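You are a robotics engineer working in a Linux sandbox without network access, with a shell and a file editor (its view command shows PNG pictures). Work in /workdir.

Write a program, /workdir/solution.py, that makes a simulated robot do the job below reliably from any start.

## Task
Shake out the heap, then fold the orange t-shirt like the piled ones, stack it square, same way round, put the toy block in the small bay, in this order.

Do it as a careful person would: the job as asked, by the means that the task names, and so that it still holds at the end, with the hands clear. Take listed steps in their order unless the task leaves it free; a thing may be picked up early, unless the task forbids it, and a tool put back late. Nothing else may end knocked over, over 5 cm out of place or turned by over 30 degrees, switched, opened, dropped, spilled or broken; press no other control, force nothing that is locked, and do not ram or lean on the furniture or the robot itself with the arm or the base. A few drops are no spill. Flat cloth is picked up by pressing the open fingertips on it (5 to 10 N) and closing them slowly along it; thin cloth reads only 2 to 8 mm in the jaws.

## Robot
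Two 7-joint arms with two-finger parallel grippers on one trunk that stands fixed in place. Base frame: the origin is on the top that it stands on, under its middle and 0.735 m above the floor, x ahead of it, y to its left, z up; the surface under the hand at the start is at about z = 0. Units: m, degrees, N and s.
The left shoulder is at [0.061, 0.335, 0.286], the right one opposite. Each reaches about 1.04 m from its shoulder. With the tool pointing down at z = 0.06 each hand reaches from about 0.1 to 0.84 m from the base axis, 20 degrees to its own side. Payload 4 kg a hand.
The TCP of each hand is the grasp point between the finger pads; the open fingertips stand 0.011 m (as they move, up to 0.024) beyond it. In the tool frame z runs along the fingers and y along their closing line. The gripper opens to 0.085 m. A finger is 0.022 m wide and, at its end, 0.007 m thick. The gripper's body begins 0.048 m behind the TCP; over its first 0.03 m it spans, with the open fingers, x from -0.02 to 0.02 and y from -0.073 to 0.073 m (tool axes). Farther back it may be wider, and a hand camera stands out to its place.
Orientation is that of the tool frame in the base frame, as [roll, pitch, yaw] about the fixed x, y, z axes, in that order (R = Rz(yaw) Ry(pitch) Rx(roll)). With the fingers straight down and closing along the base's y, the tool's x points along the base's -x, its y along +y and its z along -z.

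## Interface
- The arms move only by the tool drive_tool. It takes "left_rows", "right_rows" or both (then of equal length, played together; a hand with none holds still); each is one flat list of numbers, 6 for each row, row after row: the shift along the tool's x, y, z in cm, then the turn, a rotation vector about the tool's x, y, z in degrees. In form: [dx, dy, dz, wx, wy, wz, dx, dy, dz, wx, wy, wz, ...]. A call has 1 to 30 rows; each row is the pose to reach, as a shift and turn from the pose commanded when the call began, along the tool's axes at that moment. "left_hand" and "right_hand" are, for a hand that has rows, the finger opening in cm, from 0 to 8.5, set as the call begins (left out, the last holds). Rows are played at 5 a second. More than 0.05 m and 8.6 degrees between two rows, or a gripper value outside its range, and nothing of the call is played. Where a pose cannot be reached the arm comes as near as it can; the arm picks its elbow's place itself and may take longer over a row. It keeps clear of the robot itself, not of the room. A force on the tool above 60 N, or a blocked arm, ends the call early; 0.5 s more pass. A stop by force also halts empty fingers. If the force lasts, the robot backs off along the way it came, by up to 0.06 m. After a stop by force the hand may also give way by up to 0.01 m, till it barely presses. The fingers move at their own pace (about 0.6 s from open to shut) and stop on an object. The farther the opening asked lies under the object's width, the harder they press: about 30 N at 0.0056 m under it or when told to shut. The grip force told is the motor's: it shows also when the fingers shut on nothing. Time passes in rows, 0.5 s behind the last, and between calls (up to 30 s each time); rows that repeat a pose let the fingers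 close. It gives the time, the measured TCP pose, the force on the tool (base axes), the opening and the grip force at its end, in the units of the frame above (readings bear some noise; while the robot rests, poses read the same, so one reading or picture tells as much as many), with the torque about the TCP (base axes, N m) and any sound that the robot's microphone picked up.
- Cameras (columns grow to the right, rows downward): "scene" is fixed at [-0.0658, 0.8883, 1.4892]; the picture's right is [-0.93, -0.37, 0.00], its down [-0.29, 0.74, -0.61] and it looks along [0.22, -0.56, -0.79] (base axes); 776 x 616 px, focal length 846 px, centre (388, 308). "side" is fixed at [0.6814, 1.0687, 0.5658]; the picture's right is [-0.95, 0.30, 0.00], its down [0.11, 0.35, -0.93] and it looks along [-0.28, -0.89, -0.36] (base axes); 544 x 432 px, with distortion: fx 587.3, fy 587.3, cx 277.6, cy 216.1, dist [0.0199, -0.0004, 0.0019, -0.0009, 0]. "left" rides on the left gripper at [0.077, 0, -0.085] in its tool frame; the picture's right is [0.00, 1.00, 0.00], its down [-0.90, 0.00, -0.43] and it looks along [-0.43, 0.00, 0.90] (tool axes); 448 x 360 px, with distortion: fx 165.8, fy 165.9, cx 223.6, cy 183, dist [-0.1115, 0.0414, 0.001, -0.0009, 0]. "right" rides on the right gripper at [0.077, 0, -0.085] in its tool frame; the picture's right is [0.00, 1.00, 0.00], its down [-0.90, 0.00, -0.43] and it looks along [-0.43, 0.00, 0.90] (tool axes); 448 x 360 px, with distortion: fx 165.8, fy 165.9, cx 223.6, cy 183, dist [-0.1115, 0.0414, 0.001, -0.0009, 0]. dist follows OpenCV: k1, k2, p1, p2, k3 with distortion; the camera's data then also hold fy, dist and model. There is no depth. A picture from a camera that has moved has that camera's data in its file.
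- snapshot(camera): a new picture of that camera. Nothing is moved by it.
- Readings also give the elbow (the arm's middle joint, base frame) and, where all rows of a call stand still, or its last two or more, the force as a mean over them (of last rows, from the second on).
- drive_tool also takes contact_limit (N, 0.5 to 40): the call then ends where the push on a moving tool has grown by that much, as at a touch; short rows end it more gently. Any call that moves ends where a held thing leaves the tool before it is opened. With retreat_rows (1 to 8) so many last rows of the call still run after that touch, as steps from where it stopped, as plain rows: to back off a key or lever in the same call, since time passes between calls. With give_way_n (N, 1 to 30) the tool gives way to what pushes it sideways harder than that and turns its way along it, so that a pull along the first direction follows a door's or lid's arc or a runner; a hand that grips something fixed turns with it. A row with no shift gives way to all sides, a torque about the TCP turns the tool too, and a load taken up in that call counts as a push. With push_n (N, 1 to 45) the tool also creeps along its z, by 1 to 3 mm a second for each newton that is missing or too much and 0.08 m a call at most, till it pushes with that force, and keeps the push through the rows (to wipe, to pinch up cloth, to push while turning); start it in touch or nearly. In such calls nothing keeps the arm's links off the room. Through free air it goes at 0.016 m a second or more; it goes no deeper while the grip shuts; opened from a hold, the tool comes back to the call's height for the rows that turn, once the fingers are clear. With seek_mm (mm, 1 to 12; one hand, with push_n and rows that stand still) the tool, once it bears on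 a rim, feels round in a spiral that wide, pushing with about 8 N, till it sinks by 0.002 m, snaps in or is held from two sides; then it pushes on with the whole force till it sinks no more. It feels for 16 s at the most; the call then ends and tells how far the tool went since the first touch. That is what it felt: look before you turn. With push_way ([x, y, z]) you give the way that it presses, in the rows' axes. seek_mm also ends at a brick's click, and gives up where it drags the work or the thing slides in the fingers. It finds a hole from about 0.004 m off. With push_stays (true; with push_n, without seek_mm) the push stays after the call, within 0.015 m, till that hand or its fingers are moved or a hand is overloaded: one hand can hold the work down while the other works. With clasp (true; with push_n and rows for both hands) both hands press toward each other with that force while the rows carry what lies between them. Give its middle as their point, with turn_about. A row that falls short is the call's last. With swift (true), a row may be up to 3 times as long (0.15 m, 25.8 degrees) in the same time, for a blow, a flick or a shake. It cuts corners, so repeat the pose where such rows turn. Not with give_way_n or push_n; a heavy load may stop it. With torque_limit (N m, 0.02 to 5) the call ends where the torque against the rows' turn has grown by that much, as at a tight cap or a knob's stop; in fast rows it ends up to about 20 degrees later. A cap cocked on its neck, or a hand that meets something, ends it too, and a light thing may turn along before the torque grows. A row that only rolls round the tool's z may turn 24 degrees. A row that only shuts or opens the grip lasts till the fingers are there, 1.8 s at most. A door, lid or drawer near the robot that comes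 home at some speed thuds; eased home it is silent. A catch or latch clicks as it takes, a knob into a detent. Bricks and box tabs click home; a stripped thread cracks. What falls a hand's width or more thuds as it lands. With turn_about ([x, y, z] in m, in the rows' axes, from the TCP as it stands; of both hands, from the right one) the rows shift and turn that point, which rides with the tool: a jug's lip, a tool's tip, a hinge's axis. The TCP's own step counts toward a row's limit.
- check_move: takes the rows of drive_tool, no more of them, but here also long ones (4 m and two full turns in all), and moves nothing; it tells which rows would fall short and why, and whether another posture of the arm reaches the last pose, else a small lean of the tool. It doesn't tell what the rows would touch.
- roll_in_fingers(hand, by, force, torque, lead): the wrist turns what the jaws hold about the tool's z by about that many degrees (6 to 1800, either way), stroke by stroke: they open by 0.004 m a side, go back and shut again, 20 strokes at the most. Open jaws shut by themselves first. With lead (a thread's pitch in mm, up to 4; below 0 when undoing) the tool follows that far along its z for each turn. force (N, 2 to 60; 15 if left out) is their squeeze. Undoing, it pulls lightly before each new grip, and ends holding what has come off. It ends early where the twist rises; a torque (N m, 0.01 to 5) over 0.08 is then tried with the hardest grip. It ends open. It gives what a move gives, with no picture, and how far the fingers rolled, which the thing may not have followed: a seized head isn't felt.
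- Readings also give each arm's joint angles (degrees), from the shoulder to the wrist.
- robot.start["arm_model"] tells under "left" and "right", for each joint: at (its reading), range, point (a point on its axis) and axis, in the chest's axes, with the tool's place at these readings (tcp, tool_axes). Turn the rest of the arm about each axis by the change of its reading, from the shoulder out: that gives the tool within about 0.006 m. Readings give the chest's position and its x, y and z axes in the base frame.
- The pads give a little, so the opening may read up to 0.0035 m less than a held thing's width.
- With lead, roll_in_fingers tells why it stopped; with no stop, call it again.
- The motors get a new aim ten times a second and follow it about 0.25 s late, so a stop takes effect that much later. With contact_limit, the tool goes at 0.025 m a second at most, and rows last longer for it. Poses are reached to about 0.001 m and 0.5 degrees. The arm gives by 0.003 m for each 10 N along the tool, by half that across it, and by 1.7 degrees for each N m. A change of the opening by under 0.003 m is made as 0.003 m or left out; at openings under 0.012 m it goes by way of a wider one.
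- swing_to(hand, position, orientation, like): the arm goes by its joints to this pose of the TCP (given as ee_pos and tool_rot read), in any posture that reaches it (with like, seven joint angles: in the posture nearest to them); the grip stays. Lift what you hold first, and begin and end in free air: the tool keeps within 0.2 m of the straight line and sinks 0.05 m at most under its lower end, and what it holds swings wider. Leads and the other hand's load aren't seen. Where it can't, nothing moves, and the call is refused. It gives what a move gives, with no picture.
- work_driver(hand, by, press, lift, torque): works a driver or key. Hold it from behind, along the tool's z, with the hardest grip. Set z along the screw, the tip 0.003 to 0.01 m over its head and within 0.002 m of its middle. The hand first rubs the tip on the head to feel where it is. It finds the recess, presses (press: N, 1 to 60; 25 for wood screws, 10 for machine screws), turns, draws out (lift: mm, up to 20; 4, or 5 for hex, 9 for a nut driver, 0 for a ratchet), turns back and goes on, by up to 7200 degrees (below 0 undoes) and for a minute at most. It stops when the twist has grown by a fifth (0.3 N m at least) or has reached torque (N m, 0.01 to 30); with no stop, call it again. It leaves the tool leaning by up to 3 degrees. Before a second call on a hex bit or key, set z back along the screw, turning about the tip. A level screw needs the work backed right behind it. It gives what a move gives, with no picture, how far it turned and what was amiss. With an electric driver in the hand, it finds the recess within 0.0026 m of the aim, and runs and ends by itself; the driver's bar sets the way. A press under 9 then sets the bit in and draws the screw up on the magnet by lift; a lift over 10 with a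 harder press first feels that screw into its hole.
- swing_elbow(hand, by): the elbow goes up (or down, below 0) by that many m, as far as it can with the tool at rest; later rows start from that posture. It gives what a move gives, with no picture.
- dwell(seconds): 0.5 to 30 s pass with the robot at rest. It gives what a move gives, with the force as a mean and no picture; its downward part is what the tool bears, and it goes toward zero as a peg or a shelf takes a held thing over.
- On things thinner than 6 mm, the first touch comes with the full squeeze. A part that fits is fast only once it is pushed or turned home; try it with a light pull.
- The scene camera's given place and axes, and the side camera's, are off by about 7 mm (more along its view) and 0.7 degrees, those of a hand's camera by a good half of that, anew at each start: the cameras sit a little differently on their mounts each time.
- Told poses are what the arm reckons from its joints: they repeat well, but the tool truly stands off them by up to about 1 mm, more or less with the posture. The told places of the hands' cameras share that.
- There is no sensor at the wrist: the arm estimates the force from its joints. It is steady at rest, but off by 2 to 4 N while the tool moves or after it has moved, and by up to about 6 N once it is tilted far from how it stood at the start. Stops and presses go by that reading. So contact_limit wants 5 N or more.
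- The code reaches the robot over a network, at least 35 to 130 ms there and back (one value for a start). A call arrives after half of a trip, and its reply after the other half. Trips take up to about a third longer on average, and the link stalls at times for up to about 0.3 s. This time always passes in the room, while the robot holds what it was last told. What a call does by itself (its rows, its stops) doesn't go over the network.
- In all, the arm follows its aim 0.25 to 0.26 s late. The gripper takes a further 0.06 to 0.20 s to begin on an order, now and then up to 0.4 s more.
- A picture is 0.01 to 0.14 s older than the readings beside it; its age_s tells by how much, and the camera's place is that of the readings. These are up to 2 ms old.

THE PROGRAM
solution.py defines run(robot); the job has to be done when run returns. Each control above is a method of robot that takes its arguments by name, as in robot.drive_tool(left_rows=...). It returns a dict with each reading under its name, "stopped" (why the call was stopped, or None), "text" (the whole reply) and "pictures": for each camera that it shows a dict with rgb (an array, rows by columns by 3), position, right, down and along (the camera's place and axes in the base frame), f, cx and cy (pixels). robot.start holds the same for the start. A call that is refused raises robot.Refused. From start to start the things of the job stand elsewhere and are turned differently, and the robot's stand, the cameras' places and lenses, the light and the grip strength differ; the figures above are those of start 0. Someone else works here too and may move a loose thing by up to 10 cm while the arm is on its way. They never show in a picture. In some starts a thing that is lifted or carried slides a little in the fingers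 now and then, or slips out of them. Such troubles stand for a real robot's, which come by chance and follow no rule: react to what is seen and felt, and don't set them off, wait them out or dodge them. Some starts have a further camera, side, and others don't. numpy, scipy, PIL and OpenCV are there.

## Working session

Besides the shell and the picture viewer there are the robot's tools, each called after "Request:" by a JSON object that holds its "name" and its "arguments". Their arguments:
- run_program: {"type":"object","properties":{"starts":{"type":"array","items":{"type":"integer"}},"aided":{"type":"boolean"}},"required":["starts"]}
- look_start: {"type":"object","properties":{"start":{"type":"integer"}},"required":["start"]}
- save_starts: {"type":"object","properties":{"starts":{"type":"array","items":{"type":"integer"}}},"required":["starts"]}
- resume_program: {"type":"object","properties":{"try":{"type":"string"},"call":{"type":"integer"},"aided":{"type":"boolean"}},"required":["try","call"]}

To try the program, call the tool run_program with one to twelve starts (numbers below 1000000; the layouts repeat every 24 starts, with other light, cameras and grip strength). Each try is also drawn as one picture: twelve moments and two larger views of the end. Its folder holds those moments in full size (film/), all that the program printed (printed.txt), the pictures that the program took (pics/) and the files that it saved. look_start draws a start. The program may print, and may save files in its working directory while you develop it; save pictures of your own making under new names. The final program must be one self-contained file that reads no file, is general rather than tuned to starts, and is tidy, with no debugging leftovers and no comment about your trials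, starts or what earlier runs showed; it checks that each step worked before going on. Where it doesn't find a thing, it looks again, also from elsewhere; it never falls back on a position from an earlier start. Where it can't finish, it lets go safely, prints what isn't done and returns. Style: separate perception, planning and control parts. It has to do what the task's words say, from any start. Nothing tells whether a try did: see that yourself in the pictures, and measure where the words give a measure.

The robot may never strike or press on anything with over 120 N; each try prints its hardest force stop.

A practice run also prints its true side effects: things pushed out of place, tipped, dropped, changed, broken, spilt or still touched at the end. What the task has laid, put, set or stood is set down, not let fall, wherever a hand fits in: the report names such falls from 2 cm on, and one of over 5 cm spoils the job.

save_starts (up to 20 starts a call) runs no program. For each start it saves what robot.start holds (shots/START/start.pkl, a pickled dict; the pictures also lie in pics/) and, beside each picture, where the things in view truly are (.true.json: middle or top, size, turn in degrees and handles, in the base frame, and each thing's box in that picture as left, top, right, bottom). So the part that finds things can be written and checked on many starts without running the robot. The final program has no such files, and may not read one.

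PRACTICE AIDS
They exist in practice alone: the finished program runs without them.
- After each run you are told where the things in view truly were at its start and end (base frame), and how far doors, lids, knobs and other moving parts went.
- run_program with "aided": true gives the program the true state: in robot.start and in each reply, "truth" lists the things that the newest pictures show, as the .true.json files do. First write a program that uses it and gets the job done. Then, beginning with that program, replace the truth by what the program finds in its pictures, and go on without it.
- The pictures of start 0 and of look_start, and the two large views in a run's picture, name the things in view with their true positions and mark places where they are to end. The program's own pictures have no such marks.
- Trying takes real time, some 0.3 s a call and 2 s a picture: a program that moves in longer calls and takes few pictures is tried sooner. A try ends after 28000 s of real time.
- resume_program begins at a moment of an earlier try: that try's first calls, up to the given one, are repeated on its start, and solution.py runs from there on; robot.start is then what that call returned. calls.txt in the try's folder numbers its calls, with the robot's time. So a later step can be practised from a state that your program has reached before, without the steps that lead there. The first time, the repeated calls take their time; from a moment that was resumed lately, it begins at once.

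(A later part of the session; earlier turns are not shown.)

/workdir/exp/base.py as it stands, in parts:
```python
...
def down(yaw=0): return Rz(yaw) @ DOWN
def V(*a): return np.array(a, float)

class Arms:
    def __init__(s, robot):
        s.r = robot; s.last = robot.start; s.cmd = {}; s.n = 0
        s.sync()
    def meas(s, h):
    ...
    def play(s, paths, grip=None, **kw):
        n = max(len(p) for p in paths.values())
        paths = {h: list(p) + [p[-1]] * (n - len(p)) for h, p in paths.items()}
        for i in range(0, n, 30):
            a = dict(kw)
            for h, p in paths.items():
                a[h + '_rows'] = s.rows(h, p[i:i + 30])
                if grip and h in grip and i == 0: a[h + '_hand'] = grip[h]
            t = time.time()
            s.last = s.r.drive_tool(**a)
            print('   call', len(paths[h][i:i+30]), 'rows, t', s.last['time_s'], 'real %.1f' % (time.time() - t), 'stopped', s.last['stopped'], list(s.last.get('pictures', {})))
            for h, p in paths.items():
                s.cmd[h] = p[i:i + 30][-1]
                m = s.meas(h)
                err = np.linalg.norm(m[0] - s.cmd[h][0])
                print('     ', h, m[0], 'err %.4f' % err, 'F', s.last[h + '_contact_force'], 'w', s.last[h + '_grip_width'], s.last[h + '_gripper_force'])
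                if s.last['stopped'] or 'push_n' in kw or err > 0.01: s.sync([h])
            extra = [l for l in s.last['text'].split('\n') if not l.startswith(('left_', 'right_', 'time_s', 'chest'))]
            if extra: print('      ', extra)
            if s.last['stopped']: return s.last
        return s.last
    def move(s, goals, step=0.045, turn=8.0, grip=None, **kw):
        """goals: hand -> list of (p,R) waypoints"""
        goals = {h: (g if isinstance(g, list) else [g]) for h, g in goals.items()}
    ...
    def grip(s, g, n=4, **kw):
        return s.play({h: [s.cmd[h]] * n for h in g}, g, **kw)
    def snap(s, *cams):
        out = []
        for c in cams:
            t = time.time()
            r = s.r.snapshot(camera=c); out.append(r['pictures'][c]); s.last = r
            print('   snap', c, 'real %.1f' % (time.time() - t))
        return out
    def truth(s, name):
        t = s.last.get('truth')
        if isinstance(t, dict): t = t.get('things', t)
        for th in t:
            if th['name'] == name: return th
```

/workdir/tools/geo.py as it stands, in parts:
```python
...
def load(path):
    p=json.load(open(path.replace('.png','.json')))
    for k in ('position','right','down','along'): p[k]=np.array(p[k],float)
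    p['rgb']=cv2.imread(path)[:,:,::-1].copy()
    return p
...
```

View /workdir/out/a.png

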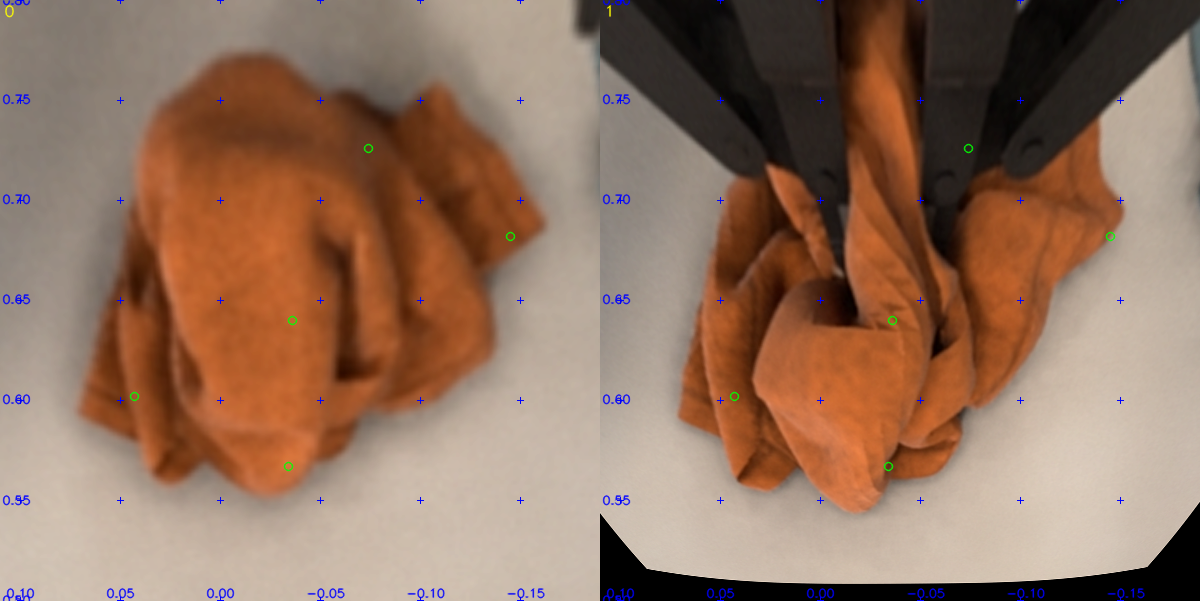

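View /workdir/out/b.png

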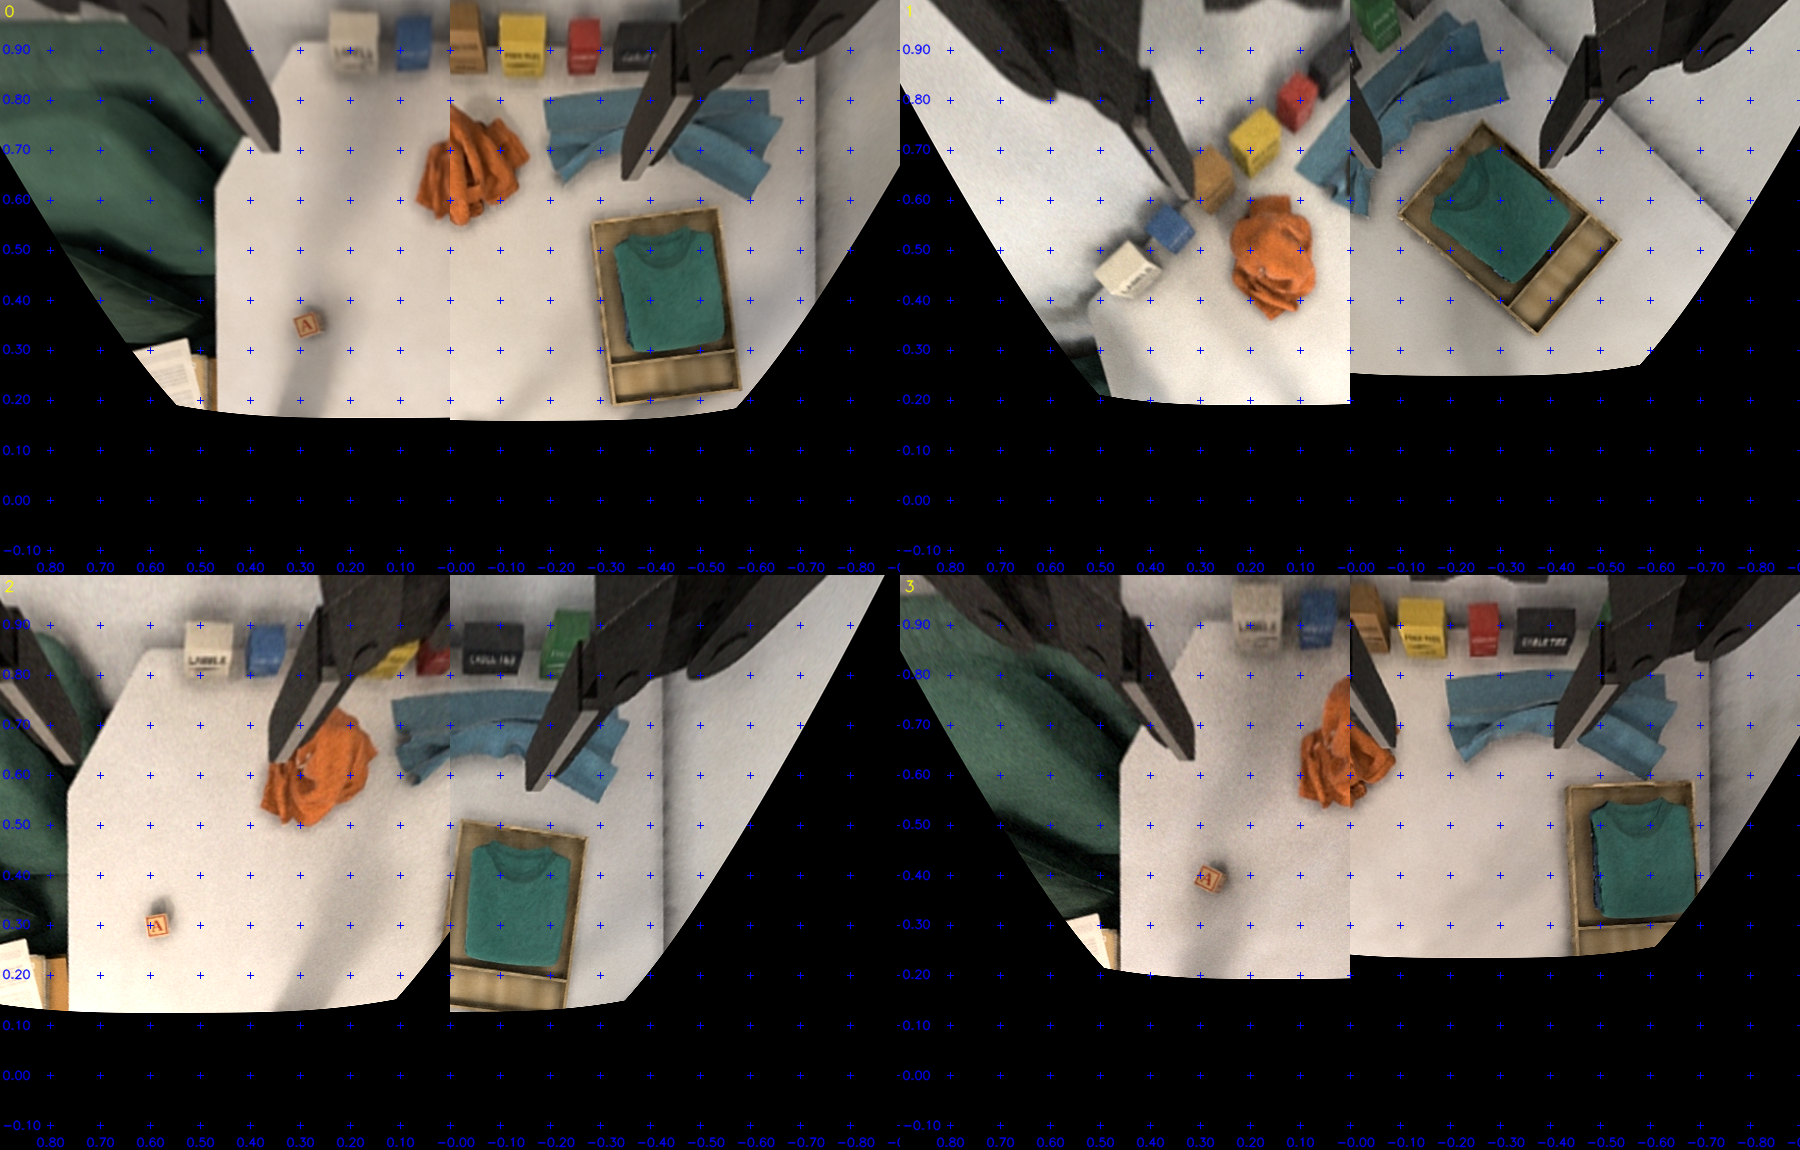

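```bash
cd /workdir; cat > tools/kin.py <<'EOF'
import numpy as np, pickle
from scipy.spatial.transform import Rotation as Rot
S=pickle.load(open('/workdir/shots/0/start.pkl','rb'))
CH=np.array(S['chest position'])
DOWN = np.array([[-1., 0, 0], [0, 1, 0], [0, 0, -1]])
def Rz(d): return Rot.from_euler('z', d, degrees=True).as_matrix()
def Ry(d): return Rot.from_euler('y', d, degrees=True).as_matrix()
def Rx(d): return Rot.from_euler('x', d, degrees=True).as_matrix()
def rod(a,t):
    K=np.array([[0,-a[2],a[1]],[a[2],0,-a[0]],[-a[1],a[0],0]]); return np.eye(3)+np.sin(t)*K+(1-np.cos(t))*K@K
def fk(h,q):
    m=S['arm_model'][h]; R=np.eye(3); t=np.zeros(3); P=[];Ax=[]
    for i in range(7):
        a=np.array(m['axis'][i]); a=a/np.linalg.norm(a); p=np.array(m['point'][i])
        P.append(R@p+t+CH); Ax.append(R@a)
        Ri=rod(a,np.radians(q[i]-m['at'][i]))
        t=R@(p-Ri@p)+t; R=R@Ri
    return R@np.array(m['tcp'])+t+CH, R@np.array(m['tool_axes']).T, np.array(P), np.array(Ax)
def ik(h,p,R,q,it=60):
    rg=np.array(S['arm_model'][h]['range']); q=np.array(q,float)
    for k in range(it):
        x,M,P,Ax=fk(h,q)
        e=np.r_[p-x,0.3*Rot.from_matrix(R@M.T).as_rotvec()]
        if np.linalg.norm(e)<3e-4: break
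        J=np.r_[np.cross(Ax,x-P).T,0.3*Ax.T]
        for _ in range(3):
            dq=np.degrees(J.T@np.linalg.solve(J@J.T+1e-3*np.eye(6),e))
            bad=((q>=rg[:,1]-1e-6)&(dq>0))|((q<=rg[:,0]+1e-6)&(dq<0))
            if not bad.any(): break
            J[:,bad]=0
        dq*=min(1,15/max(abs(dq).max(),1e-9)); q=np.clip(q+dq,rg[:,0],rg[:,1])
    return q,np.linalg.norm(e)
EOF
python3 - <<'EOF'
import sys; sys.path.insert(0,'tools')
from kin import *
np.set_printoptions(precision=0,suppress=True,linewidth=150)
h='right'; q0=S['arm_model'][h]['at']
print(fk(h,q0)[0])
def go(h,p,R,yaw):
    q=np.array(S['arm_model'][h]['at']); 
    p0=fk(h,q)[0]
    for s in np.linspace(0,1,12):
        q,e=ik(h,p0+(np.array(p)-p0)*s,Rot.from_rotvec(Rot.from_matrix(R).as_rotvec()*s).as_matrix()@Rz(yaw*s)@DOWN,q)
    return q,e
for p,R,yaw in [((0.45,-0.27,0.55),Ry(0),-270),((0.45,-0.27,0.55),Ry(-30),-270),((0.5,-0.27,0.6),Ry(-45),-270),((0.35,-0.27,0.55),Ry(-45),-270),((0.2,-0.27,0.02),Ry(0),-270),((0.2,-0.1,0.02),Ry(0),-270),((0.2,0.1,0.02),Ry(0),-270),((0.3,0.1,0.02),Ry(0),-270),((0.7,-0.13,0.02),Ry(0),-232),((0.78,0.12,0.02),Ry(0),-232),((0.78,0.12,0.02),Rz(30)@Ry(-25)@Rz(-30),-232),((0.74,0.18,0.02),Rz(30)@Ry(-25)@Rz(-30),-232),((0.45,0.2,0.02),Ry(0),0),((0.45,0.2,0.02),Ry(0),30),((0.2,-0.27,0.02),Ry(0),0),((0.2,-0.27,0.3),Ry(0),0),((0.3,-0.27,0.4),Ry(0),0)]:
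    q,e=go(h,p,R,yaw); print(p,yaw,q,'%.4f'%e)
EOF
```

```text
[ 0. -0.  0.]
(0.45, -0.27, 0.55) -270 [  8.  14.  -1.  46.   0. 117. -99.] 0.0174
(0.45, -0.27, 0.55) -270 [-21.  -7. -28.  75.   0.  82. -97.] 0.0001
(0.5, -0.27, 0.6) -270 [-28. -10. -31.  76.  -2.  67. -95.] 0.0001
(0.35, -0.27, 0.55) -270 [-57. -39. -17.  97. -38.  82. -58.] 0.0002
(0.2, -0.27, 0.02) -270 [  -6.   36.  -38.  145.   59.   24. -175.] 0.0566
(0.2, -0.1, 0.02) -270 [  62.   32.    5.  140.  -20.    8. -129.] 0.0001
(0.2, 0.1, 0.02) -270 [  82.   43.   15.  106.  -19.   34. -145.] 0.0000
(0.3, 0.1, 0.02) -270 [  72.   47.   18.   97.  -21.   39. -133.] 0.0000
(0.7, -0.13, 0.02) -232 [ 23.  66.  15.  49. -15.  67. -62.] 0.0001
(0.78, 0.12, 0.02) -232 [ 33.  86.  45.   2. -45.  82. -83.] 0.0803
(0.78, 0.12, 0.02) -232 [ 35.  78.  16.  25. -17.  53. -80.] 0.0001
(0.74, 0.18, 0.02) -232 [ 41.  79.  18.  24. -15.  54. -87.] 0.0002
(0.45, 0.2, 0.02) 0 [ 42.  68. -32.  52.  33.  67. 111.] 0.0001
(0.45, 0.2, 0.02) 30 [ 40.  69. -38.  52.  38.  69. 138.] 0.0001
(0.2, -0.27, 0.02) 0 [-24.  72. -85. 145.  75.  72.  63.] 0.0543
(0.2, -0.27, 0.3) 0 [-11. -23. -19. 123.  -8.  79. 175.] 0.0002
(0.3, -0.27, 0.4) 0 [-25. -10. -30.  97.  -5.  92. 175.] 0.0002
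```

```bash
cd /workdir; which gcc cc g++ clang tcc; cat > exp/e2.py <<'EOF'
def run(robot):
    A = Arms(robot)
    variant = 0 if robot.start['left_ee_pos'][1] > 0.1 else 1
    sh = A.truth('orange t-shirt'); c = np.array(sh['centre']); c[2] = 0
    n = np.array(sh['neck']) - c; a = math.degrees(math.atan2(n[1], n[0]))
    def H(x, y, z): return c + Rz(a) @ V(x, y, z)
    def show(tag):
        t = A.truth('orange t-shirt'); print(tag, t and (t['own_corners'], t['neck'], t['lies_open'], t['top_z']))
    yl, yr = 276 + a, -209 + a
    pr = (0.088, -0.060); pl = (-0.060, 0.070)
    A.move({'left': [(V(0.45, 0.25, 0.3), down(yl / 2)), (V(0.45, 0.25, 0.3), down(yl * 0.75)), (H(pl[0], pl[1] + 0.03, 0.16), down(yl))],
            'right': [(V(0.45, -0.25, 0.3), down(yr / 2)), (V(0.45, -0.25, 0.3), down(yr * 0.75)), (H(pr[0], pr[1] - 0.03, 0.16), down(yr))]})
    A.snap('left', 'right')
    A.move({'left': [(H(*pl, 0.10), None), (H(*pl, 0.04), None)], 'right': [(H(*pr, 0.10), None), (H(*pr, 0.04), None)]}, grip={'left': 4.5, 'right': 4.5}, step=0.03)
    if variant == 0:
        A.move({'left': (H(*pl, 0.0225), None), 'right': (H(*pr, 0.0225), None)}, step=0.01)
        A.snap('left', 'right')
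        A.grip({'left': 0, 'right': 0}, n=2)
    else:
        A.grip({'left': 4.5, 'right': 4.5}, n=6, push_n=6)
        A.snap('left', 'right')
        A.grip({'left': 0, 'right': 0}, n=4, push_n=6)
    A.snap('left', 'right', 'side')
    RL, RR = Ry(-30) @ down(270), Ry(-30) @ down(-270)
    A.move({'left': [(H(*pl, 0.10), None), (V(0.52, 0.15, 0.3), down(270)), (V(0.45, 0.2, 0.56), RL)], 'right': [(H(*pr, 0.10), None), (V(0.52, -0.15, 0.3), down(-270)), (V(0.45, -0.2, 0.56), RR)]})
    A.snap('side', 'scene'); show('lifted')
    w = 0.2
    f0 = A.last['left_contact_force'][1] - A.last['right_contact_force'][1]
    for k in range(8):
        w += 0.015
        A.move({'left': (V(0.45, w, 0.56), RL), 'right': (V(0.45, -w, 0.56), RR)})
        f = A.last['left_contact_force'][1] - A.last['right_contact_force'][1]
        print('w', w, f - f0)
        if abs(f - f0) > 7: break
    A.snap('side', 'scene', 'left', 'right'); show('spread')
    w -= 0.008
    def both(x, z, R=None): return (V(x, w, z), RL), (V(x, -w, z), RR)
    seq = [(0.45, 0.56), (0.52, 0.60), (0.40, 0.52), (0.52, 0.60), (0.40, 0.52), (0.50, 0.60), (0.42, 0.56), (0.42, 0.56), (0.42, 0.56)]
    A.play({'left': [both(*s)[0] for s in seq], 'right': [both(*s)[1] for s in seq]}, swift=True)
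    A.snap('side', 'scene'); show('shaken')
    seq = [(0.30, 0.52, -30), (0.28, 0.40, -20), (0.62, 0.05, 0), (0.64, 0.035, 0)]
    A.move({'left': [(V(x, w, z), Ry(t) @ down(270)) for x, z, t in seq], 'right': [(V(x, -w, z), Ry(t) @ down(-270)) for x, z, t in seq]})
    A.snap('side'); show('laid')
    A.move({'left': [(V(0.64, w, 0.035), None)] * 3 + [(V(0.62, w, 0.15), None), (V(0.45, 0.3, 0.42), None)], 'right': [(V(0.64, -w, 0.035), None)] * 3 + [(V(0.62, -w, 0.15), None), (V(0.45, -0.3, 0.42), None)]}, grip={'left': 8.5, 'right': 8.5})
    A.snap('side', 'scene', 'left', 'right'); show('end')
EOF
cat exp/base.py exp/e2.py > solution.py
```

```text
which: no gcc in (/usr/local/sbin:/usr/local/bin:/usr/sbin:/usr/bin:/sbin:/bin)
which: no cc in (/usr/local/sbin:/usr/local/bin:/usr/sbin:/usr/bin:/sbin:/bin)
which: no g++ in (/usr/local/sbin:/usr/local/bin:/usr/sbin:/usr/bin:/sbin:/bin)
which: no clang in (/usr/local/sbin:/usr/local/bin:/usr/sbin:/usr/bin:/sbin:/bin)
which: no tcc in (/usr/local/sbin:/usr/local/bin:/usr/sbin:/usr/bin:/sbin:/bin)
```

Request:
{"name": "run_program", "arguments": {"starts": [20,17], "aided": true}}

```text
start 20: the program crashed; ended at 18 s after 15 calls; force stops 1, the hardest at 60 N; side effects: none; picture: runs/004_start20/film.png
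truly, at the start (base frame, m): orange t-shirt middle [0.633, 0.013, 0.032], its own corners (two of the hem, then the upper outer ends) [[0.555, 0.001, 0.001], [0.626, 0.016, 0.001], [0.691, -0.081, 0.001], [0.572, 0.084, 0.001]], the middle of its top edge [0.719, -0.003, 0.005], 20% lying open; toy block middle [0.387, 0.272, 0.02], turned -116.0 degrees; small bay top [0.267, -0.573, 0.005], turned -87.0 degrees; folded teal t-shirt middle [0.437, -0.561, 0.036], turned -86.0 degrees; blue towel middle [0.727, -0.417, 0.01], its own corners [[0.596, -0.601, 0.001], [0.817, -0.64, 0.001], [0.802, -0.189, 0.001], [0.628, -0.227, 0.001]], 59% lying open; folded blue t-shirt middle [0.451, -0.566, 0.015], turned -89.0 degrees; memory tray middle [0.406, -0.566, 0.009], turned -87.0 degrees
truly, at the end (base frame, m): orange t-shirt middle [0.633, 0.013, 0.032], its own corners (two of the hem, then the upper outer ends) [[0.555, 0.001, 0.001], [0.626, 0.016, 0.001], [0.691, -0.081, 0.001], [0.572, 0.084, 0.001]], the middle of its top edge [0.719, -0.003, 0.005], 20% lying open; toy block middle [0.387, 0.272, 0.02], turned -116.0 degrees; small bay top [0.267, -0.573, 0.005], turned -87.0 degrees; packet of price tags middle [0.871, -0.153, 0.025], turned -93.0 degrees; packet of rubber bands middle [0.879, -0.04, 0.03], turned -90.0 degrees; packet of drawing pins middle [0.875, -0.266, 0.021], turned -87.0 degrees; packet of paper clips middle [0.875, 0.073, 0.021], turned -87.0 degrees; packet of labels middle [0.871, 0.182, 0.025], turned -93.0 degrees; blue towel middle [0.727, -0.417, 0.01], its own corners [[0.596, -0.601, 0.001], [0.817, -0.64, 0.001], [0.802, -0.189, 0.001], [0.628, -0.227, 0.001]], 59% lying open; packet of cable ties middle [0.879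, -0.383, 0.018], turned -90.0 degrees
 0.1303 F [-1.0, -1.9, 0.3] w 0.0453 0.0
      right [ 0.6725 -0.1013  0.1625] err 0.1498 F [1.5, 1.0, 0.3] w 0.0453 0.1
       ["left joints allow a turn about the tool's z of: [310.0, -110.0]", "right joints allow a turn about the tool's z of: [130.0, -250.0]", 'the right forearm leant on something, up to 68 N', 'hardest press of base, trunk or arm so far: 66 N', 'stops so far: 3, the hardest at 60 N', 'stopped in row 3 (right hand): the arm was blocked (forearm on something outside); the commanded pose is now the measured one']
   snap left real 1.1
   snap right real 0.6
   call 2 rows, t 15.1 real 2.3 stopped None []
      left [0.5766 0.1253 0.148 ] err 0.0006 F [-0.9, -2.0, 0.5] w 0.0 19.0
      right [ 0.6718 -0.1011  0.1613] err 0.0014 F [2.5, 2.4, 0.0] w 0.0 21.5
       ["left joints allow a turn about the tool's z of: [310.0, -110.0]", "right joints allow a turn about the tool's z of: [130.0, -250.0]", 'the right forearm leant on something, up to 26 N', 'hardest press of base, trunk or arm so far: 66 N', 'stops so far: 3, the hardest at 60 N']
   snap left real 0.8
   snap right real 0.6
   snap side real 0.8
   call 17 rows, t 17.2 real 2.1 stopped stopped in row 2 (right hand): the arm was blocked (forearm on something outside); the commanded pose is now the measured one []
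      left [0.5785 0.1237 0.1457] err 0.4404 F [-0.6, -0.8, 0.9] w 0.0 19.1
      right [ 0.661  -0.1016  0.1615] err 0.4615 F [2.0, -0.8, -0.9] w 0.0 21.7
       ["left joints allow a turn about the tool's z of: [310.0, -110.0]", "right joints allow a turn about the tool's z of: [130.0, -250.0]", 'the right forearm leant on something, up to 64 N', 'hardest press of base, trunk or arm so far: 66 N', 'stops so far: 4, the hardest at 60 N', 'stopped in row 2 (right hand): the arm was blocked (forearm on something outside); the commanded pose is now the measured one']
   snap side real 1.1
   snap scene real 1.0
lifted ([[0.555, 0.001, 0.001], [0.626, 0.016, 0.001], [0.691, -0.081, 0.001], [0.572, 0.084, 0.001]], [0.719, -0.003, 0.005], 0.2, 0.111)
Traceback (most recent call last):
  File "solution.py", line 104, in run
    f0 = A.last['left_contact_force'][1] - A.last['right_contact_force'][1]
         ~~~~~~^^^^^^^^^^^^^^^^^^^^^^
KeyError: 'left_contact_force'

start 17: the program crashed; ended at 14 s after 15 calls; force stops 0; side effects: none; picture: runs/004_start17/film.png
truly, at the start (base frame, m): orange t-shirt middle [0.63, 0.015, 0.032], its own corners (two of the hem, then the upper outer ends) [[0.556, -0.015, 0.001], [0.622, 0.016, 0.001], [0.709, -0.062, 0.001], [0.553, 0.07, 0.001]], the middle of its top edge [0.716, 0.021, 0.005], 21% lying open; toy block middle [0.336, 0.238, 0.02], turned -86.0 degrees; small bay top [0.175, -0.555, 0.005], turned -93.0 degrees; folded teal t-shirt middle [0.345, -0.562, 0.036], turned -92.0 degrees
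truly, at the end (base frame, m): orange t-shirt middle [0.63, 0.015, 0.032], its own corners (two of the hem, then the upper outer ends) [[0.556, -0.015, 0.001], [0.622, 0.016, 0.001], [0.709, -0.062, 0.001], [0.553, 0.07, 0.001]], the middle of its top edge [0.716, 0.021, 0.005], 21% lying open; toy block middle [0.336, 0.238, 0.02], turned -86.0 degrees; small bay top [0.175, -0.555, 0.005], turned -93.0 degrees; packet of rubber bands middle [0.829, -0.091, 0.03], turned -90.0 degrees; packet of price tags middle [0.821, -0.203, 0.025], turned -93.0 degrees; packet of paper clips middle [0.825, 0.023, 0.021], turned -87.0 degrees; packet of drawing pins middle [0.825, -0.316, 0.021], turned -87.0 degrees; packet of labels middle [0.821, 0.131, 0.025], turned -93.0 degrees; blue towel middle [0.677, -0.467, 0.01], its own corners [[0.546, -0.651, 0.001], [0.767, -0.69, 0.001], [0.752, -0.239, 0.001], [0.578, -0.277, 0.001]], 59% lying open; packet of cable ties middle [0.829, -0.433, 0.018], turned -90.0 degrees
 forearm leant on something, up to 33 N', 'stops so far: 2', 'stopped in row 1 (right hand): the arm was blocked; the commanded pose is now the measured one']
   call 6 rows, t 11.1 real 1.6 stopped None []
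      left [0.5256 0.1555 0.1948] err 0.0100 F [2.0, 0.9, 0.9] w 0.0452 0.1
      right [ 0.6347 -0.1275  0.2044] err 0.0069 F [-0.5, 0.0, 0.1] w 0.0452 0.1
       ["left joints allow a turn about the tool's z of: [320.0, -130.0]", "right joints allow a turn about the tool's z of: [120.0, -230.0]", 'the right forearm leant on something, up to 31 N', 'stops so far: 2']
   snap left real 0.8
   snap right real 0.6
   call 4 rows, t 13.1 real 1.8 stopped None []
      left [0.5257 0.1561 0.1893] err 0.0055 F [-0.4, -0.1, 1.6] w 0.0 25.7
      right [ 0.6368 -0.1271  0.2029] err 0.0026 F [-1.7, 0.8, 0.8] w 0.0 26.1
       ["left joints allow a turn about the tool's z of: [320.0, -130.0]", "right joints allow a turn about the tool's z of: [120.0, -230.0]", 'the right forearm leant on something, up to 46 N', 'hardest press of base, trunk or arm so far: 46 N', 'stops so far: 2']
   snap left real 1.2
   snap right real 0.6
   snap side real 0.7
   call 22 rows, t 14.2 real 1.4 stopped stopped in row 1 (right hand): the arm was blocked (forearm on something outside); the commanded pose is now the measured one []
      left [0.5262 0.1547 0.1867] err 0.3837 F [1.5, -1.0, -0.3] w 0.0 25.6
      right [ 0.6378 -0.1275  0.2028] err 0.4100 F [-1.6, 0.8, -0.2] w 0.0 26.4
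       ["left joints allow a turn about the tool's z of: [320.0, -130.0]", "right joints allow a turn about the tool's z of: [120.0, -230.0]", 'the right forearm leant on something, up to 66 N', 'hardest press of base, trunk or arm so far: 66 N', 'stops so far: 3', 'stopped in row 1 (right hand): the arm was blocked (forearm on something outside); the commanded pose is now the measured one']
   snap side real 1.0
   snap scene real 0.9
lifted ([[0.556, -0.015, 0.001], [0.622, 0.016, 0.001], [0.709, -0.062, 0.001], [0.553, 0.07, 0.001]], [0.716, 0.021, 0.005], 0.21, 0.111)
Traceback (most recent call last):
  File "solution.py", line 104, in run
    f0 = A.last['left_contact_force'][1] - A.last['right_contact_force'][1]
         ~~~~~~^^^^^^^^^^^^^^^^^^^^^^
KeyError: 'left_contact_force'
```

```bash
cd /workdir; ls runs; for d in runs/*start20 runs/*start17; do echo $d; grep -v "joints allow" $d/printed.txt | cut -c1-220; done
```

```text
003_start0
004_start17
004_start20
runs/004_start20
   call 30 rows, t 7.4 real 5.7 stopped None []
      left [0.5135 0.1934 0.2375] err 0.0004 F [1.0, -1.2, 1.0] w 0.0851 0.0
      right [ 0.5626 -0.1801  0.2384] err 0.0008 F [-0.3, 2.1, -2.2] w 0.0851 0.0
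   call 5 rows, t 9.9 real 3.0 stopped stopped in row 5 (right hand): the arm was blocked (forearm on something outside); the commanded pose is now the measured one []
      left [0.5752 0.1386 0.1768] err 0.0290 F [-0.2, -0.4, 1.6] w 0.0851 0.0
      right [ 0.6562 -0.1143  0.1804] err 0.0559 F [1.0, 0.9, -1.9] w 0.0851 0.0
   snap left real 0.9
   snap right real 0.7
   call 7 rows, t 11.3 real 1.0 stopped stopped in row 3 (right hand): the force on the tool passed its limit at 60 N (the readings are from after the stop); the commanded pose is now the measured one []
      left [0.576  0.1274 0.1571] err 0.1226 F [0.2, -3.0, 0.3] w 0.0453 0.0
      right [ 0.6679 -0.1035  0.1629] err 0.1359 F [0.3, -0.1, -2.0] w 0.0453 0.1
   call 16 rows, t 12.4 real 1.0 stopped stopped in row 3 (right hand): the arm was blocked (forearm on something outside); the commanded pose is now the measured one []
      left [0.5767 0.1259 0.1481] err 0.1303 F [-1.0, -1.9, 0.3] w 0.0453 0.0
      right [ 0.6725 -0.1013  0.1625] err 0.1498 F [1.5, 1.0, 0.3] w 0.0453 0.1
   snap left real 1.1
   snap right real 0.6
   call 2 rows, t 15.1 real 2.3 stopped None []
      left [0.5766 0.1253 0.148 ] err 0.0006 F [-0.9, -2.0, 0.5] w 0.0 19.0
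      right [ 0.6718 -0.1011  0.1613] err 0.0014 F [2.5, 2.4, 0.0] w 0.0 21.5
   snap left real 0.8
   snap right real 0.6
   snap side real 0.8
   call 17 rows, t 17.2 real 2.1 stopped stopped in row 2 (right hand): the arm was blocked (forearm on something outside); the commanded pose is now the measured one []
      left [0.5785 0.1237 0.1457] err 0.4404 F [-0.6, -0.8, 0.9] w 0.0 19.1
      right [ 0.661  -0.1016  0.1615] err 0.4615 F [2.0, -0.8, -0.9] w 0.0 21.7
   snap side real 1.1
   snap scene real 1.0
lifted ([[0.555, 0.001, 0.001], [0.626, 0.016, 0.001], [0.691, -0.081, 0.001], [0.572, 0.084, 0.001]], [0.719, -0.003, 0.005], 0.2, 0.111)
Traceback (most recent call last):
  File "solution.py", line 104, in run
    f0 = A.last['left_contact_force'][1] - A.last['right_contact_force'][1]
         ~~~~~~^^^^^^^^^^^^^^^^^^^^^^
KeyError: 'left_contact_force'
runs/004_start17
   call 30 rows, t 6.7 real 5.8 stopped None []
      left [0.4877 0.2036 0.2532] err 0.0002 F [1.8, 0.1, 0.6] w 0.0853 0.2
      right [ 0.5416 -0.1895  0.2529] err 0.0005 F [-0.1, 0.1, 0.4] w 0.0853 0.0
   call 6 rows, t 8.3 real 2.3 stopped stopped in row 4 (right hand): the arm was blocked; the commanded pose is now the measured one []
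      left [0.5249 0.1574 0.2071] err 0.0767 F [1.0, -0.7, 1.8] w 0.0853 0.1
      right [ 0.6301 -0.1301  0.2095] err 0.1227 F [-0.4, -0.1, -1.4] w 0.0853 0.1
   snap left real 0.9
   snap right real 0.7
   call 8 rows, t 9.4 real 1.0 stopped stopped in row 1 (right hand): the arm was blocked; the commanded pose is now the measured one []
      left [0.5255 0.1556 0.2048] err 0.1854 F [0.1, -0.4, 1.1] w 0.0452 0.0
      right [ 0.6323 -0.1291  0.2107] err 0.2129 F [-1.7, 0.2, -0.6] w 0.0452 0.0
   call 6 rows, t 11.1 real 1.6 stopped None []
      left [0.5256 0.1555 0.1948] err 0.0100 F [2.0, 0.9, 0.9] w 0.0452 0.1
      right [ 0.6347 -0.1275  0.2044] err 0.0069 F [-0.5, 0.0, 0.1] w 0.0452 0.1
   snap left real 0.8
   snap right real 0.6
   call 4 rows, t 13.1 real 1.8 stopped None []
      left [0.5257 0.1561 0.1893] err 0.0055 F [-0.4, -0.1, 1.6] w 0.0 25.7
      right [ 0.6368 -0.1271  0.2029] err 0.0026 F [-1.7, 0.8, 0.8] w 0.0 26.1
   snap left real 1.2
   snap right real 0.6
   snap side real 0.7
   call 22 rows, t 14.2 real 1.4 stopped stopped in row 1 (right hand): the arm was blocked (forearm on something outside); the commanded pose is now the measured one []
      left [0.5262 0.1547 0.1867] err 0.3837 F [1.5, -1.0, -0.3] w 0.0 25.6
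      right [ 0.6378 -0.1275  0.2028] err 0.4100 F [-1.6, 0.8, -0.2] w 0.0 26.4
   snap side real 1.0
   snap scene real 0.9
lifted ([[0.556, -0.015, 0.001], [0.622, 0.016, 0.001], [0.709, -0.062, 0.001], [0.553, 0.07, 0.001]], [0.716, 0.021, 0.005], 0.21, 0.111)
Traceback (most recent call last):
  File "solution.py", line 104, in run
    f0 = A.last['left_contact_force'][1] - A.last['right_contact_force'][1]
         ~~~~~~^^^^^^^^^^^^^^^^^^^^^^
KeyError: 'left_contact_force'
```

```bash
cd /workdir; python3 - <<'EOF'
s=open('exp/base.py').read()
s=s.replace("s.last = r\n","s.tr = r.get('truth')\n").replace("t = s.last.get('truth')","t = s.tr").replace("s.n = 0","s.n = 0; s.tr = robot.start.get('truth')")
s=s.replace("            if s.last['stopped']: return s.last\n","            if s.last['stopped']:\n                if 'contact_limit' in kw: return s.last\n                raise SystemExit('stopped')\n")
s=s.replace("if not l.startswith(('left_', 'right_', 'time_s', 'chest'))]","if not l.startswith(('left_', 'right_', 'time_s', 'chest')) and 'joints allow' not in l]")
s=s.replace("s.last[h + '_gripper_force'])","s.last[h + '_gripper_force'], s.last[h + '_joint angles'])")
open('exp/base.py','w').write(s)
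s=open('exp/e2.py').read()
a=s.index("    yl, yr ="); b=s.index("    A.snap('side', 'scene'); show('lifted')")
s=s[:a]+'''    pr = (0.090, -0.068); pl = (-0.070, 0.072)
    GL = Rx(-15) @ down(276 + a); GR = Rz(12) @ Ry(-25) @ down(-180)
    A.move({'left': [(V(0.45, 0.25, 0.25), down(130)), (V(0.45, 0.2, 0.2), down(200)), (H(pl[0], pl[1] + 0.03, 0.09), GL)],
            'right': [(V(0.45, -0.25, 0.25), down(-100)), (V(0.5, -0.2, 0.2), GR), (H(pr[0], pr[1] - 0.03, 0.09), GR)]}, grip={'left': 4.0, 'right': 4.5})
    A.snap('left', 'right')
    A.move({'left': [(H(*pl, 0.07), None), (H(*pl, 0.04), None)], 'right': [(H(*pr, 0.07), None), (H(*pr, 0.04), None)]}, step=0.03)
    if variant == 0:
        A.move({'left': (H(*pl, 0.0245), None), 'right': (H(*pr, 0.0245), None)}, step=0.01)
        A.snap('left', 'right')
        A.grip({'left': 0, 'right': 0}, n=2)
    else:
        A.grip({'left': 4.0, 'right': 4.5}, n=6, push_n=6)
        A.snap('left', 'right')
        A.grip({'left': 0, 'right': 0}, n=4, push_n=6)
    A.snap('left', 'right', 'side')
    RL, RR = Ry(-30) @ down(270), Ry(-30) @ down(-270)
    A.move({'left': [(H(*pl, 0.07), None), (V(0.45, 0.15, 0.2), None), (V(0.45, 0.2, 0.56), RL)], 'right': [(H(*pr, 0.07), None), (V(0.54, -0.15, 0.2), None), (V(0.45, -0.2, 0.56), RR)]})
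'''+s[b:]
s=s.replace("(0.62, 0.05, 0), (0.64, 0.035, 0)]","(0.60, 0.07, -20), (0.63, 0.035, -20)]").replace("V(0.64, w, 0.035)","V(0.63, w, 0.035)").replace("V(0.64, -w, 0.035)","V(0.63, -w, 0.035)").replace("(V(0.62, w, 0.15), None), (V(0.45, 0.3, 0.42), None)","(V(0.60, w, 0.12), None), (V(0.5, 0.2, 0.38), Ry(-25) @ down(180))").replace("(V(0.62, -w, 0.15), None), (V(0.45, -0.3, 0.42), None)","(V(0.60, -w, 0.12), None), (V(0.5, -0.2, 0.38), Ry(-25) @ down(180))")
open('exp/e2.py','w').write(s)
EOF
cat exp/base.py exp/e2.py > solution.py
```

```text
(no output)
```

Request:
{"name": "run_program", "arguments": {"starts": [20,17], "aided": true}}

```text
start 20: the program ran to its end; ended at 41 s after 32 calls; force stops 0; side effects: none; picture: runs/005_start20/film.png
truly, at the start (base frame, m): orange t-shirt middle [0.633, 0.013, 0.032], its own corners (two of the hem, then the upper outer ends) [[0.555, 0.001, 0.001], [0.626, 0.016, 0.001], [0.691, -0.081, 0.001], [0.572, 0.084, 0.001]], the middle of its top edge [0.719, -0.003, 0.005], 20% lying open; toy block middle [0.387, 0.272, 0.02], turned -116.0 degrees; small bay top [0.267, -0.573, 0.005], turned -87.0 degrees; folded teal t-shirt middle [0.437, -0.561, 0.036], turned -86.0 degrees; blue towel middle [0.727, -0.417, 0.01], its own corners [[0.596, -0.601, 0.001], [0.817, -0.64, 0.001], [0.802, -0.189, 0.001], [0.628, -0.227, 0.001]], 59% lying open; folded blue t-shirt middle [0.451, -0.566, 0.015], turned -89.0 degrees; memory tray middle [0.406, -0.566, 0.009], turned -87.0 degrees
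truly, at the end (base frame, m): orange t-shirt middle [0.567, 0.018, 0.007], its own corners (two of the hem, then the upper outer ends) [[0.356, 0.124, 0.002], [0.415, -0.18, 0.013], [0.628, -0.181, 0.004], [0.617, 0.235, 0.012]], the middle of its top edge [0.568, 0.051, 0.002], 69% lying open; toy block middle [0.387, 0.272, 0.02], turned -116.0 degrees; small bay top [0.267, -0.573, 0.005], turned -87.0 degrees
8 -0.2148  0.5604] err 0.0005 F [-0.8, 4.7, -0.2] w 0.0028 26.8 [17.8, -3.5, -7.1, 70.4, 11.8, 85.8, -112.8]
w 0.21500000000000002 -3.6000000000000005
   call 1 rows, t 24.8 real 6.1 stopped None []
      left [0.4499 0.2288 0.5594] err 0.0013 F [1.4, -3.1, 0.7] w 0.0039 6.5 [39.9, -5.2, 14.7, 72.1, 13.3, 85.4, -112.7]
      right [ 0.45   -0.2291  0.5604] err 0.0010 F [-0.1, 4.2, -1.0] w 0.0028 26.2 [16.6, -4.2, -5.3, 71.0, 10.3, 85.4, -110.0]
w 0.23000000000000004 -3.500000000000001
   call 1 rows, t 25.7 real 7.5 stopped None []
      left [0.4498 0.243  0.5603] err 0.0020 F [0.7, -6.2, 1.3] w 0.0037 6.2 [38.9, -6.1, 16.0, 72.6, 12.3, 85.0, -110.4]
      right [ 0.4504 -0.243   0.5594] err 0.0021 F [-1.8, 7.6, -1.5] w 0.0028 26.8 [15.4, -5.1, -3.7, 72.1, 9.0, 84.5, -107.5]
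w 0.24500000000000005 -10.0
   snap side real 1.9
   snap scene real 1.9
   snap left real 2.2
   snap right real 1.4
spread ([[0.45, 0.115, 0.266], [0.435, -0.167, 0.285], [0.447, -0.23, 0.53], [0.461, 0.229, 0.536]], [0.471, 0.017, 0.467], 0.16, 0.559)
   call 9 rows, t 30.9 real 36.1 stopped None []
      left [0.4204 0.2364 0.5598] err 0.0007 F [2.0, -2.3, 2.1] w 0.0039 6.9 [45.8, -9.4, 16.0, 75.3, 16.6, 87.0, -116.2]
      right [ 0.4197 -0.2363  0.5598] err 0.0008 F [-0.9, 5.0, -0.4] w 0.0028 26.5 [15.3, -8.5, -6.8, 74.9, 10.1, 85.5, -110.4]
   snap side real 2.3
   snap scene real 2.7
shaken ([[0.471, 0.115, 0.262], [0.441, -0.172, 0.281], [0.414, -0.225, 0.531], [0.43, 0.223, 0.534]], [0.449, 0.017, 0.46], 0.19, 0.559)
   call 19 rows, t 35.7 real 30.6 stopped None []
      left [0.6296 0.2351 0.036 ] err 0.0022 F [1.3, -4.0, 0.6] w 0.0037 6.6 [18.5, 44.7, 11.0, 101.3, -14.3, 15.2, -88.8]
      right [ 0.6293 -0.2363  0.0346] err 0.0011 F [1.3, 5.0, 0.4] w 0.0023 26.7 [11.3, 44.6, 0.3, 101.1, 13.4, 14.9, -113.6]
   snap side real 2.0
laid ([[0.366, 0.121, 0.002], [0.393, -0.184, 0.013], [0.616, -0.225, 0.009], [0.635, 0.222, 0.01]], [0.574, 0.022, 0.002], 0.67, 0.034)
   call 18 rows, t 40.7 real 10.9 stopped None []
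      left [0.4993 0.1997 0.38  ] err 0.0008 F [1.1, 0.0, 0.1] w 0.0851 0.0 [26.8, 3.0, 4.5, 95.4, 10.5, 58.4, -25.9]
      right [ 0.4994 -0.1997  0.3803] err 0.0007 F [1.6, 2.5, -1.7] w 0.0851 0.1 [0.1, 4.1, -24.3, 94.6, 13.4, 59.0, -28.5]
   snap side real 1.5
   snap scene real 0.9
   snap left real 0.6
   snap right real 0.6
end ([[0.356, 0.124, 0.002], [0.415, -0.18, 0.013], [0.628, -0.181, 0.004], [0.617, 0.235, 0.012]], [0.568, 0.051, 0.002], 0.69, 0.026)

start 17: the program ran to its end; ended at 42 s after 31 calls; force stops 0; side effects: none; picture: runs/005_start17/film.png
truly, at the start (base frame, m): orange t-shirt middle [0.63, 0.015, 0.032], its own corners (two of the hem, then the upper outer ends) [[0.556, -0.015, 0.001], [0.622, 0.016, 0.001], [0.709, -0.062, 0.001], [0.553, 0.07, 0.001]], the middle of its top edge [0.716, 0.021, 0.005], 21% lying open; toy block middle [0.336, 0.238, 0.02], turned -86.0 degrees; small bay top [0.175, -0.555, 0.005], turned -93.0 degrees; folded teal t-shirt middle [0.345, -0.562, 0.036], turned -92.0 degrees
truly, at the end (base frame, m): orange t-shirt middle [0.55, 0.022, 0.01], its own corners (two of the hem, then the upper outer ends) [[0.37, 0.157, 0.003], [0.387, -0.14, 0.011], [0.585, -0.19, 0.012], [0.588, 0.215, 0.015]], the middle of its top edge [0.58, 0.016, 0.002], 61% lying open; toy block middle [0.336, 0.238, 0.02], turned -86.0 degrees; small bay top [0.175, -0.555, 0.005], turned -93.0 degrees
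([[0.441, 0.167, 0.25], [0.444, -0.128, 0.252], [0.459, -0.191, 0.494], [0.464, 0.19, 0.526]], [0.484, 0.023, 0.416], 0.19, 0.55)
   call 1 rows, t 23.9 real 4.9 stopped None []
      left [0.4517 0.215  0.558 ] err 0.0026 F [-0.4, -1.9, -0.7] w 0.0032 9.3 [61.9, -4.9, 31.4, 71.4, 17.1, 86.7, -117.3]
      right [ 0.4504 -0.2135  0.5573] err 0.0031 F [-0.5, 3.2, -0.8] w 0.0017 32.1 [119.1, -19.3, 59.0, 72.8, 42.1, 96.5, -136.0]
w 0.21500000000000002 -3.4999999999999996
   call 1 rows, t 24.6 real 4.9 stopped None []
      left [0.4516 0.2294 0.5586] err 0.0022 F [-0.2, -4.5, 0.0] w 0.0032 9.6 [61.0, -6.0, 32.2, 72.1, 16.9, 86.5, -115.5]
      right [ 0.4498 -0.2285  0.5578] err 0.0027 F [-0.5, 4.5, -0.9] w 0.0017 32.0 [116.4, -20.6, 56.5, 73.4, 42.8, 97.1, -135.5]
w 0.23000000000000004 -7.4
   snap side real 1.5
   snap scene real 1.7
   snap left real 1.4
   snap right real 1.4
spread ([[0.44, 0.145, 0.267], [0.431, -0.127, 0.283], [0.464, -0.193, 0.498], [0.463, 0.22, 0.527]], [0.489, 0.022, 0.449], 0.18, 0.55)
   call 9 rows, t 31.3 real 34.3 stopped None []
      left [0.4219 0.2218 0.5585] err 0.0024 F [-0.4, -2.6, -0.6] w 0.0032 9.1 [70.5, -10.1, 31.7, 74.9, 23.2, 89.2, -123.5]
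      right [ 0.4201 -0.2206  0.5577] err 0.0027 F [1.4, 1.8, -0.2] w 0.0017 31.9 [109.9, -19.6, 48.3, 75.8, 41.0, 97.9, -138.3]
   snap side real 2.0
   snap scene real 1.5
shaken ([[0.433, 0.149, 0.26], [0.43, -0.131, 0.273], [0.432, -0.192, 0.495], [0.434, 0.212, 0.527]], [0.467, 0.022, 0.439], 0.15, 0.55)
   call 19 rows, t 36.2 real 27.1 stopped None []
      left [0.6287 0.222  0.0332] err 0.0022 F [-0.9, -0.8, 2.8] w 0.0032 9.4 [24.2, 45.8, 17.6, 100.7, -27.8, 17.3, -78.8]
      right [ 0.6309 -0.2213  0.0325] err 0.0027 F [-1.4, 0.3, 0.4] w 0.0017 31.5 [161.4, -56.3, 131.2, 101.7, 81.7, 41.3, -165.8]
   snap side real 1.6
laid ([[0.367, 0.156, 0.003], [0.388, -0.138, 0.011], [0.589, -0.193, 0.013], [0.631, 0.211, 0.005]], [0.579, 0.019, 0.002], 0.62, 0.033)
   call 18 rows, t 41.2 real 16.9 stopped None []
      left [0.5    0.2001 0.3788] err 0.0012 F [0.2, -1.4, -0.4] w 0.0853 0.0 [39.3, 3.2, 18.1, 95.3, 9.1, 58.9, -24.9]
      right [ 0.4997 -0.1995  0.378 ] err 0.0021 F [0.0, -0.5, -0.6] w 0.0853 0.0 [135.5, -33.0, 74.5, 97.2, 54.3, 80.7, -63.4]
   snap side real 1.5
   snap scene real 0.8
   snap left real 0.7
   snap right real 0.6
end ([[0.37, 0.157, 0.003], [0.387, -0.14, 0.011], [0.585, -0.19, 0.012], [0.588, 0.215, 0.015]], [0.58, 0.016, 0.002], 0.61, 0.045)
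```

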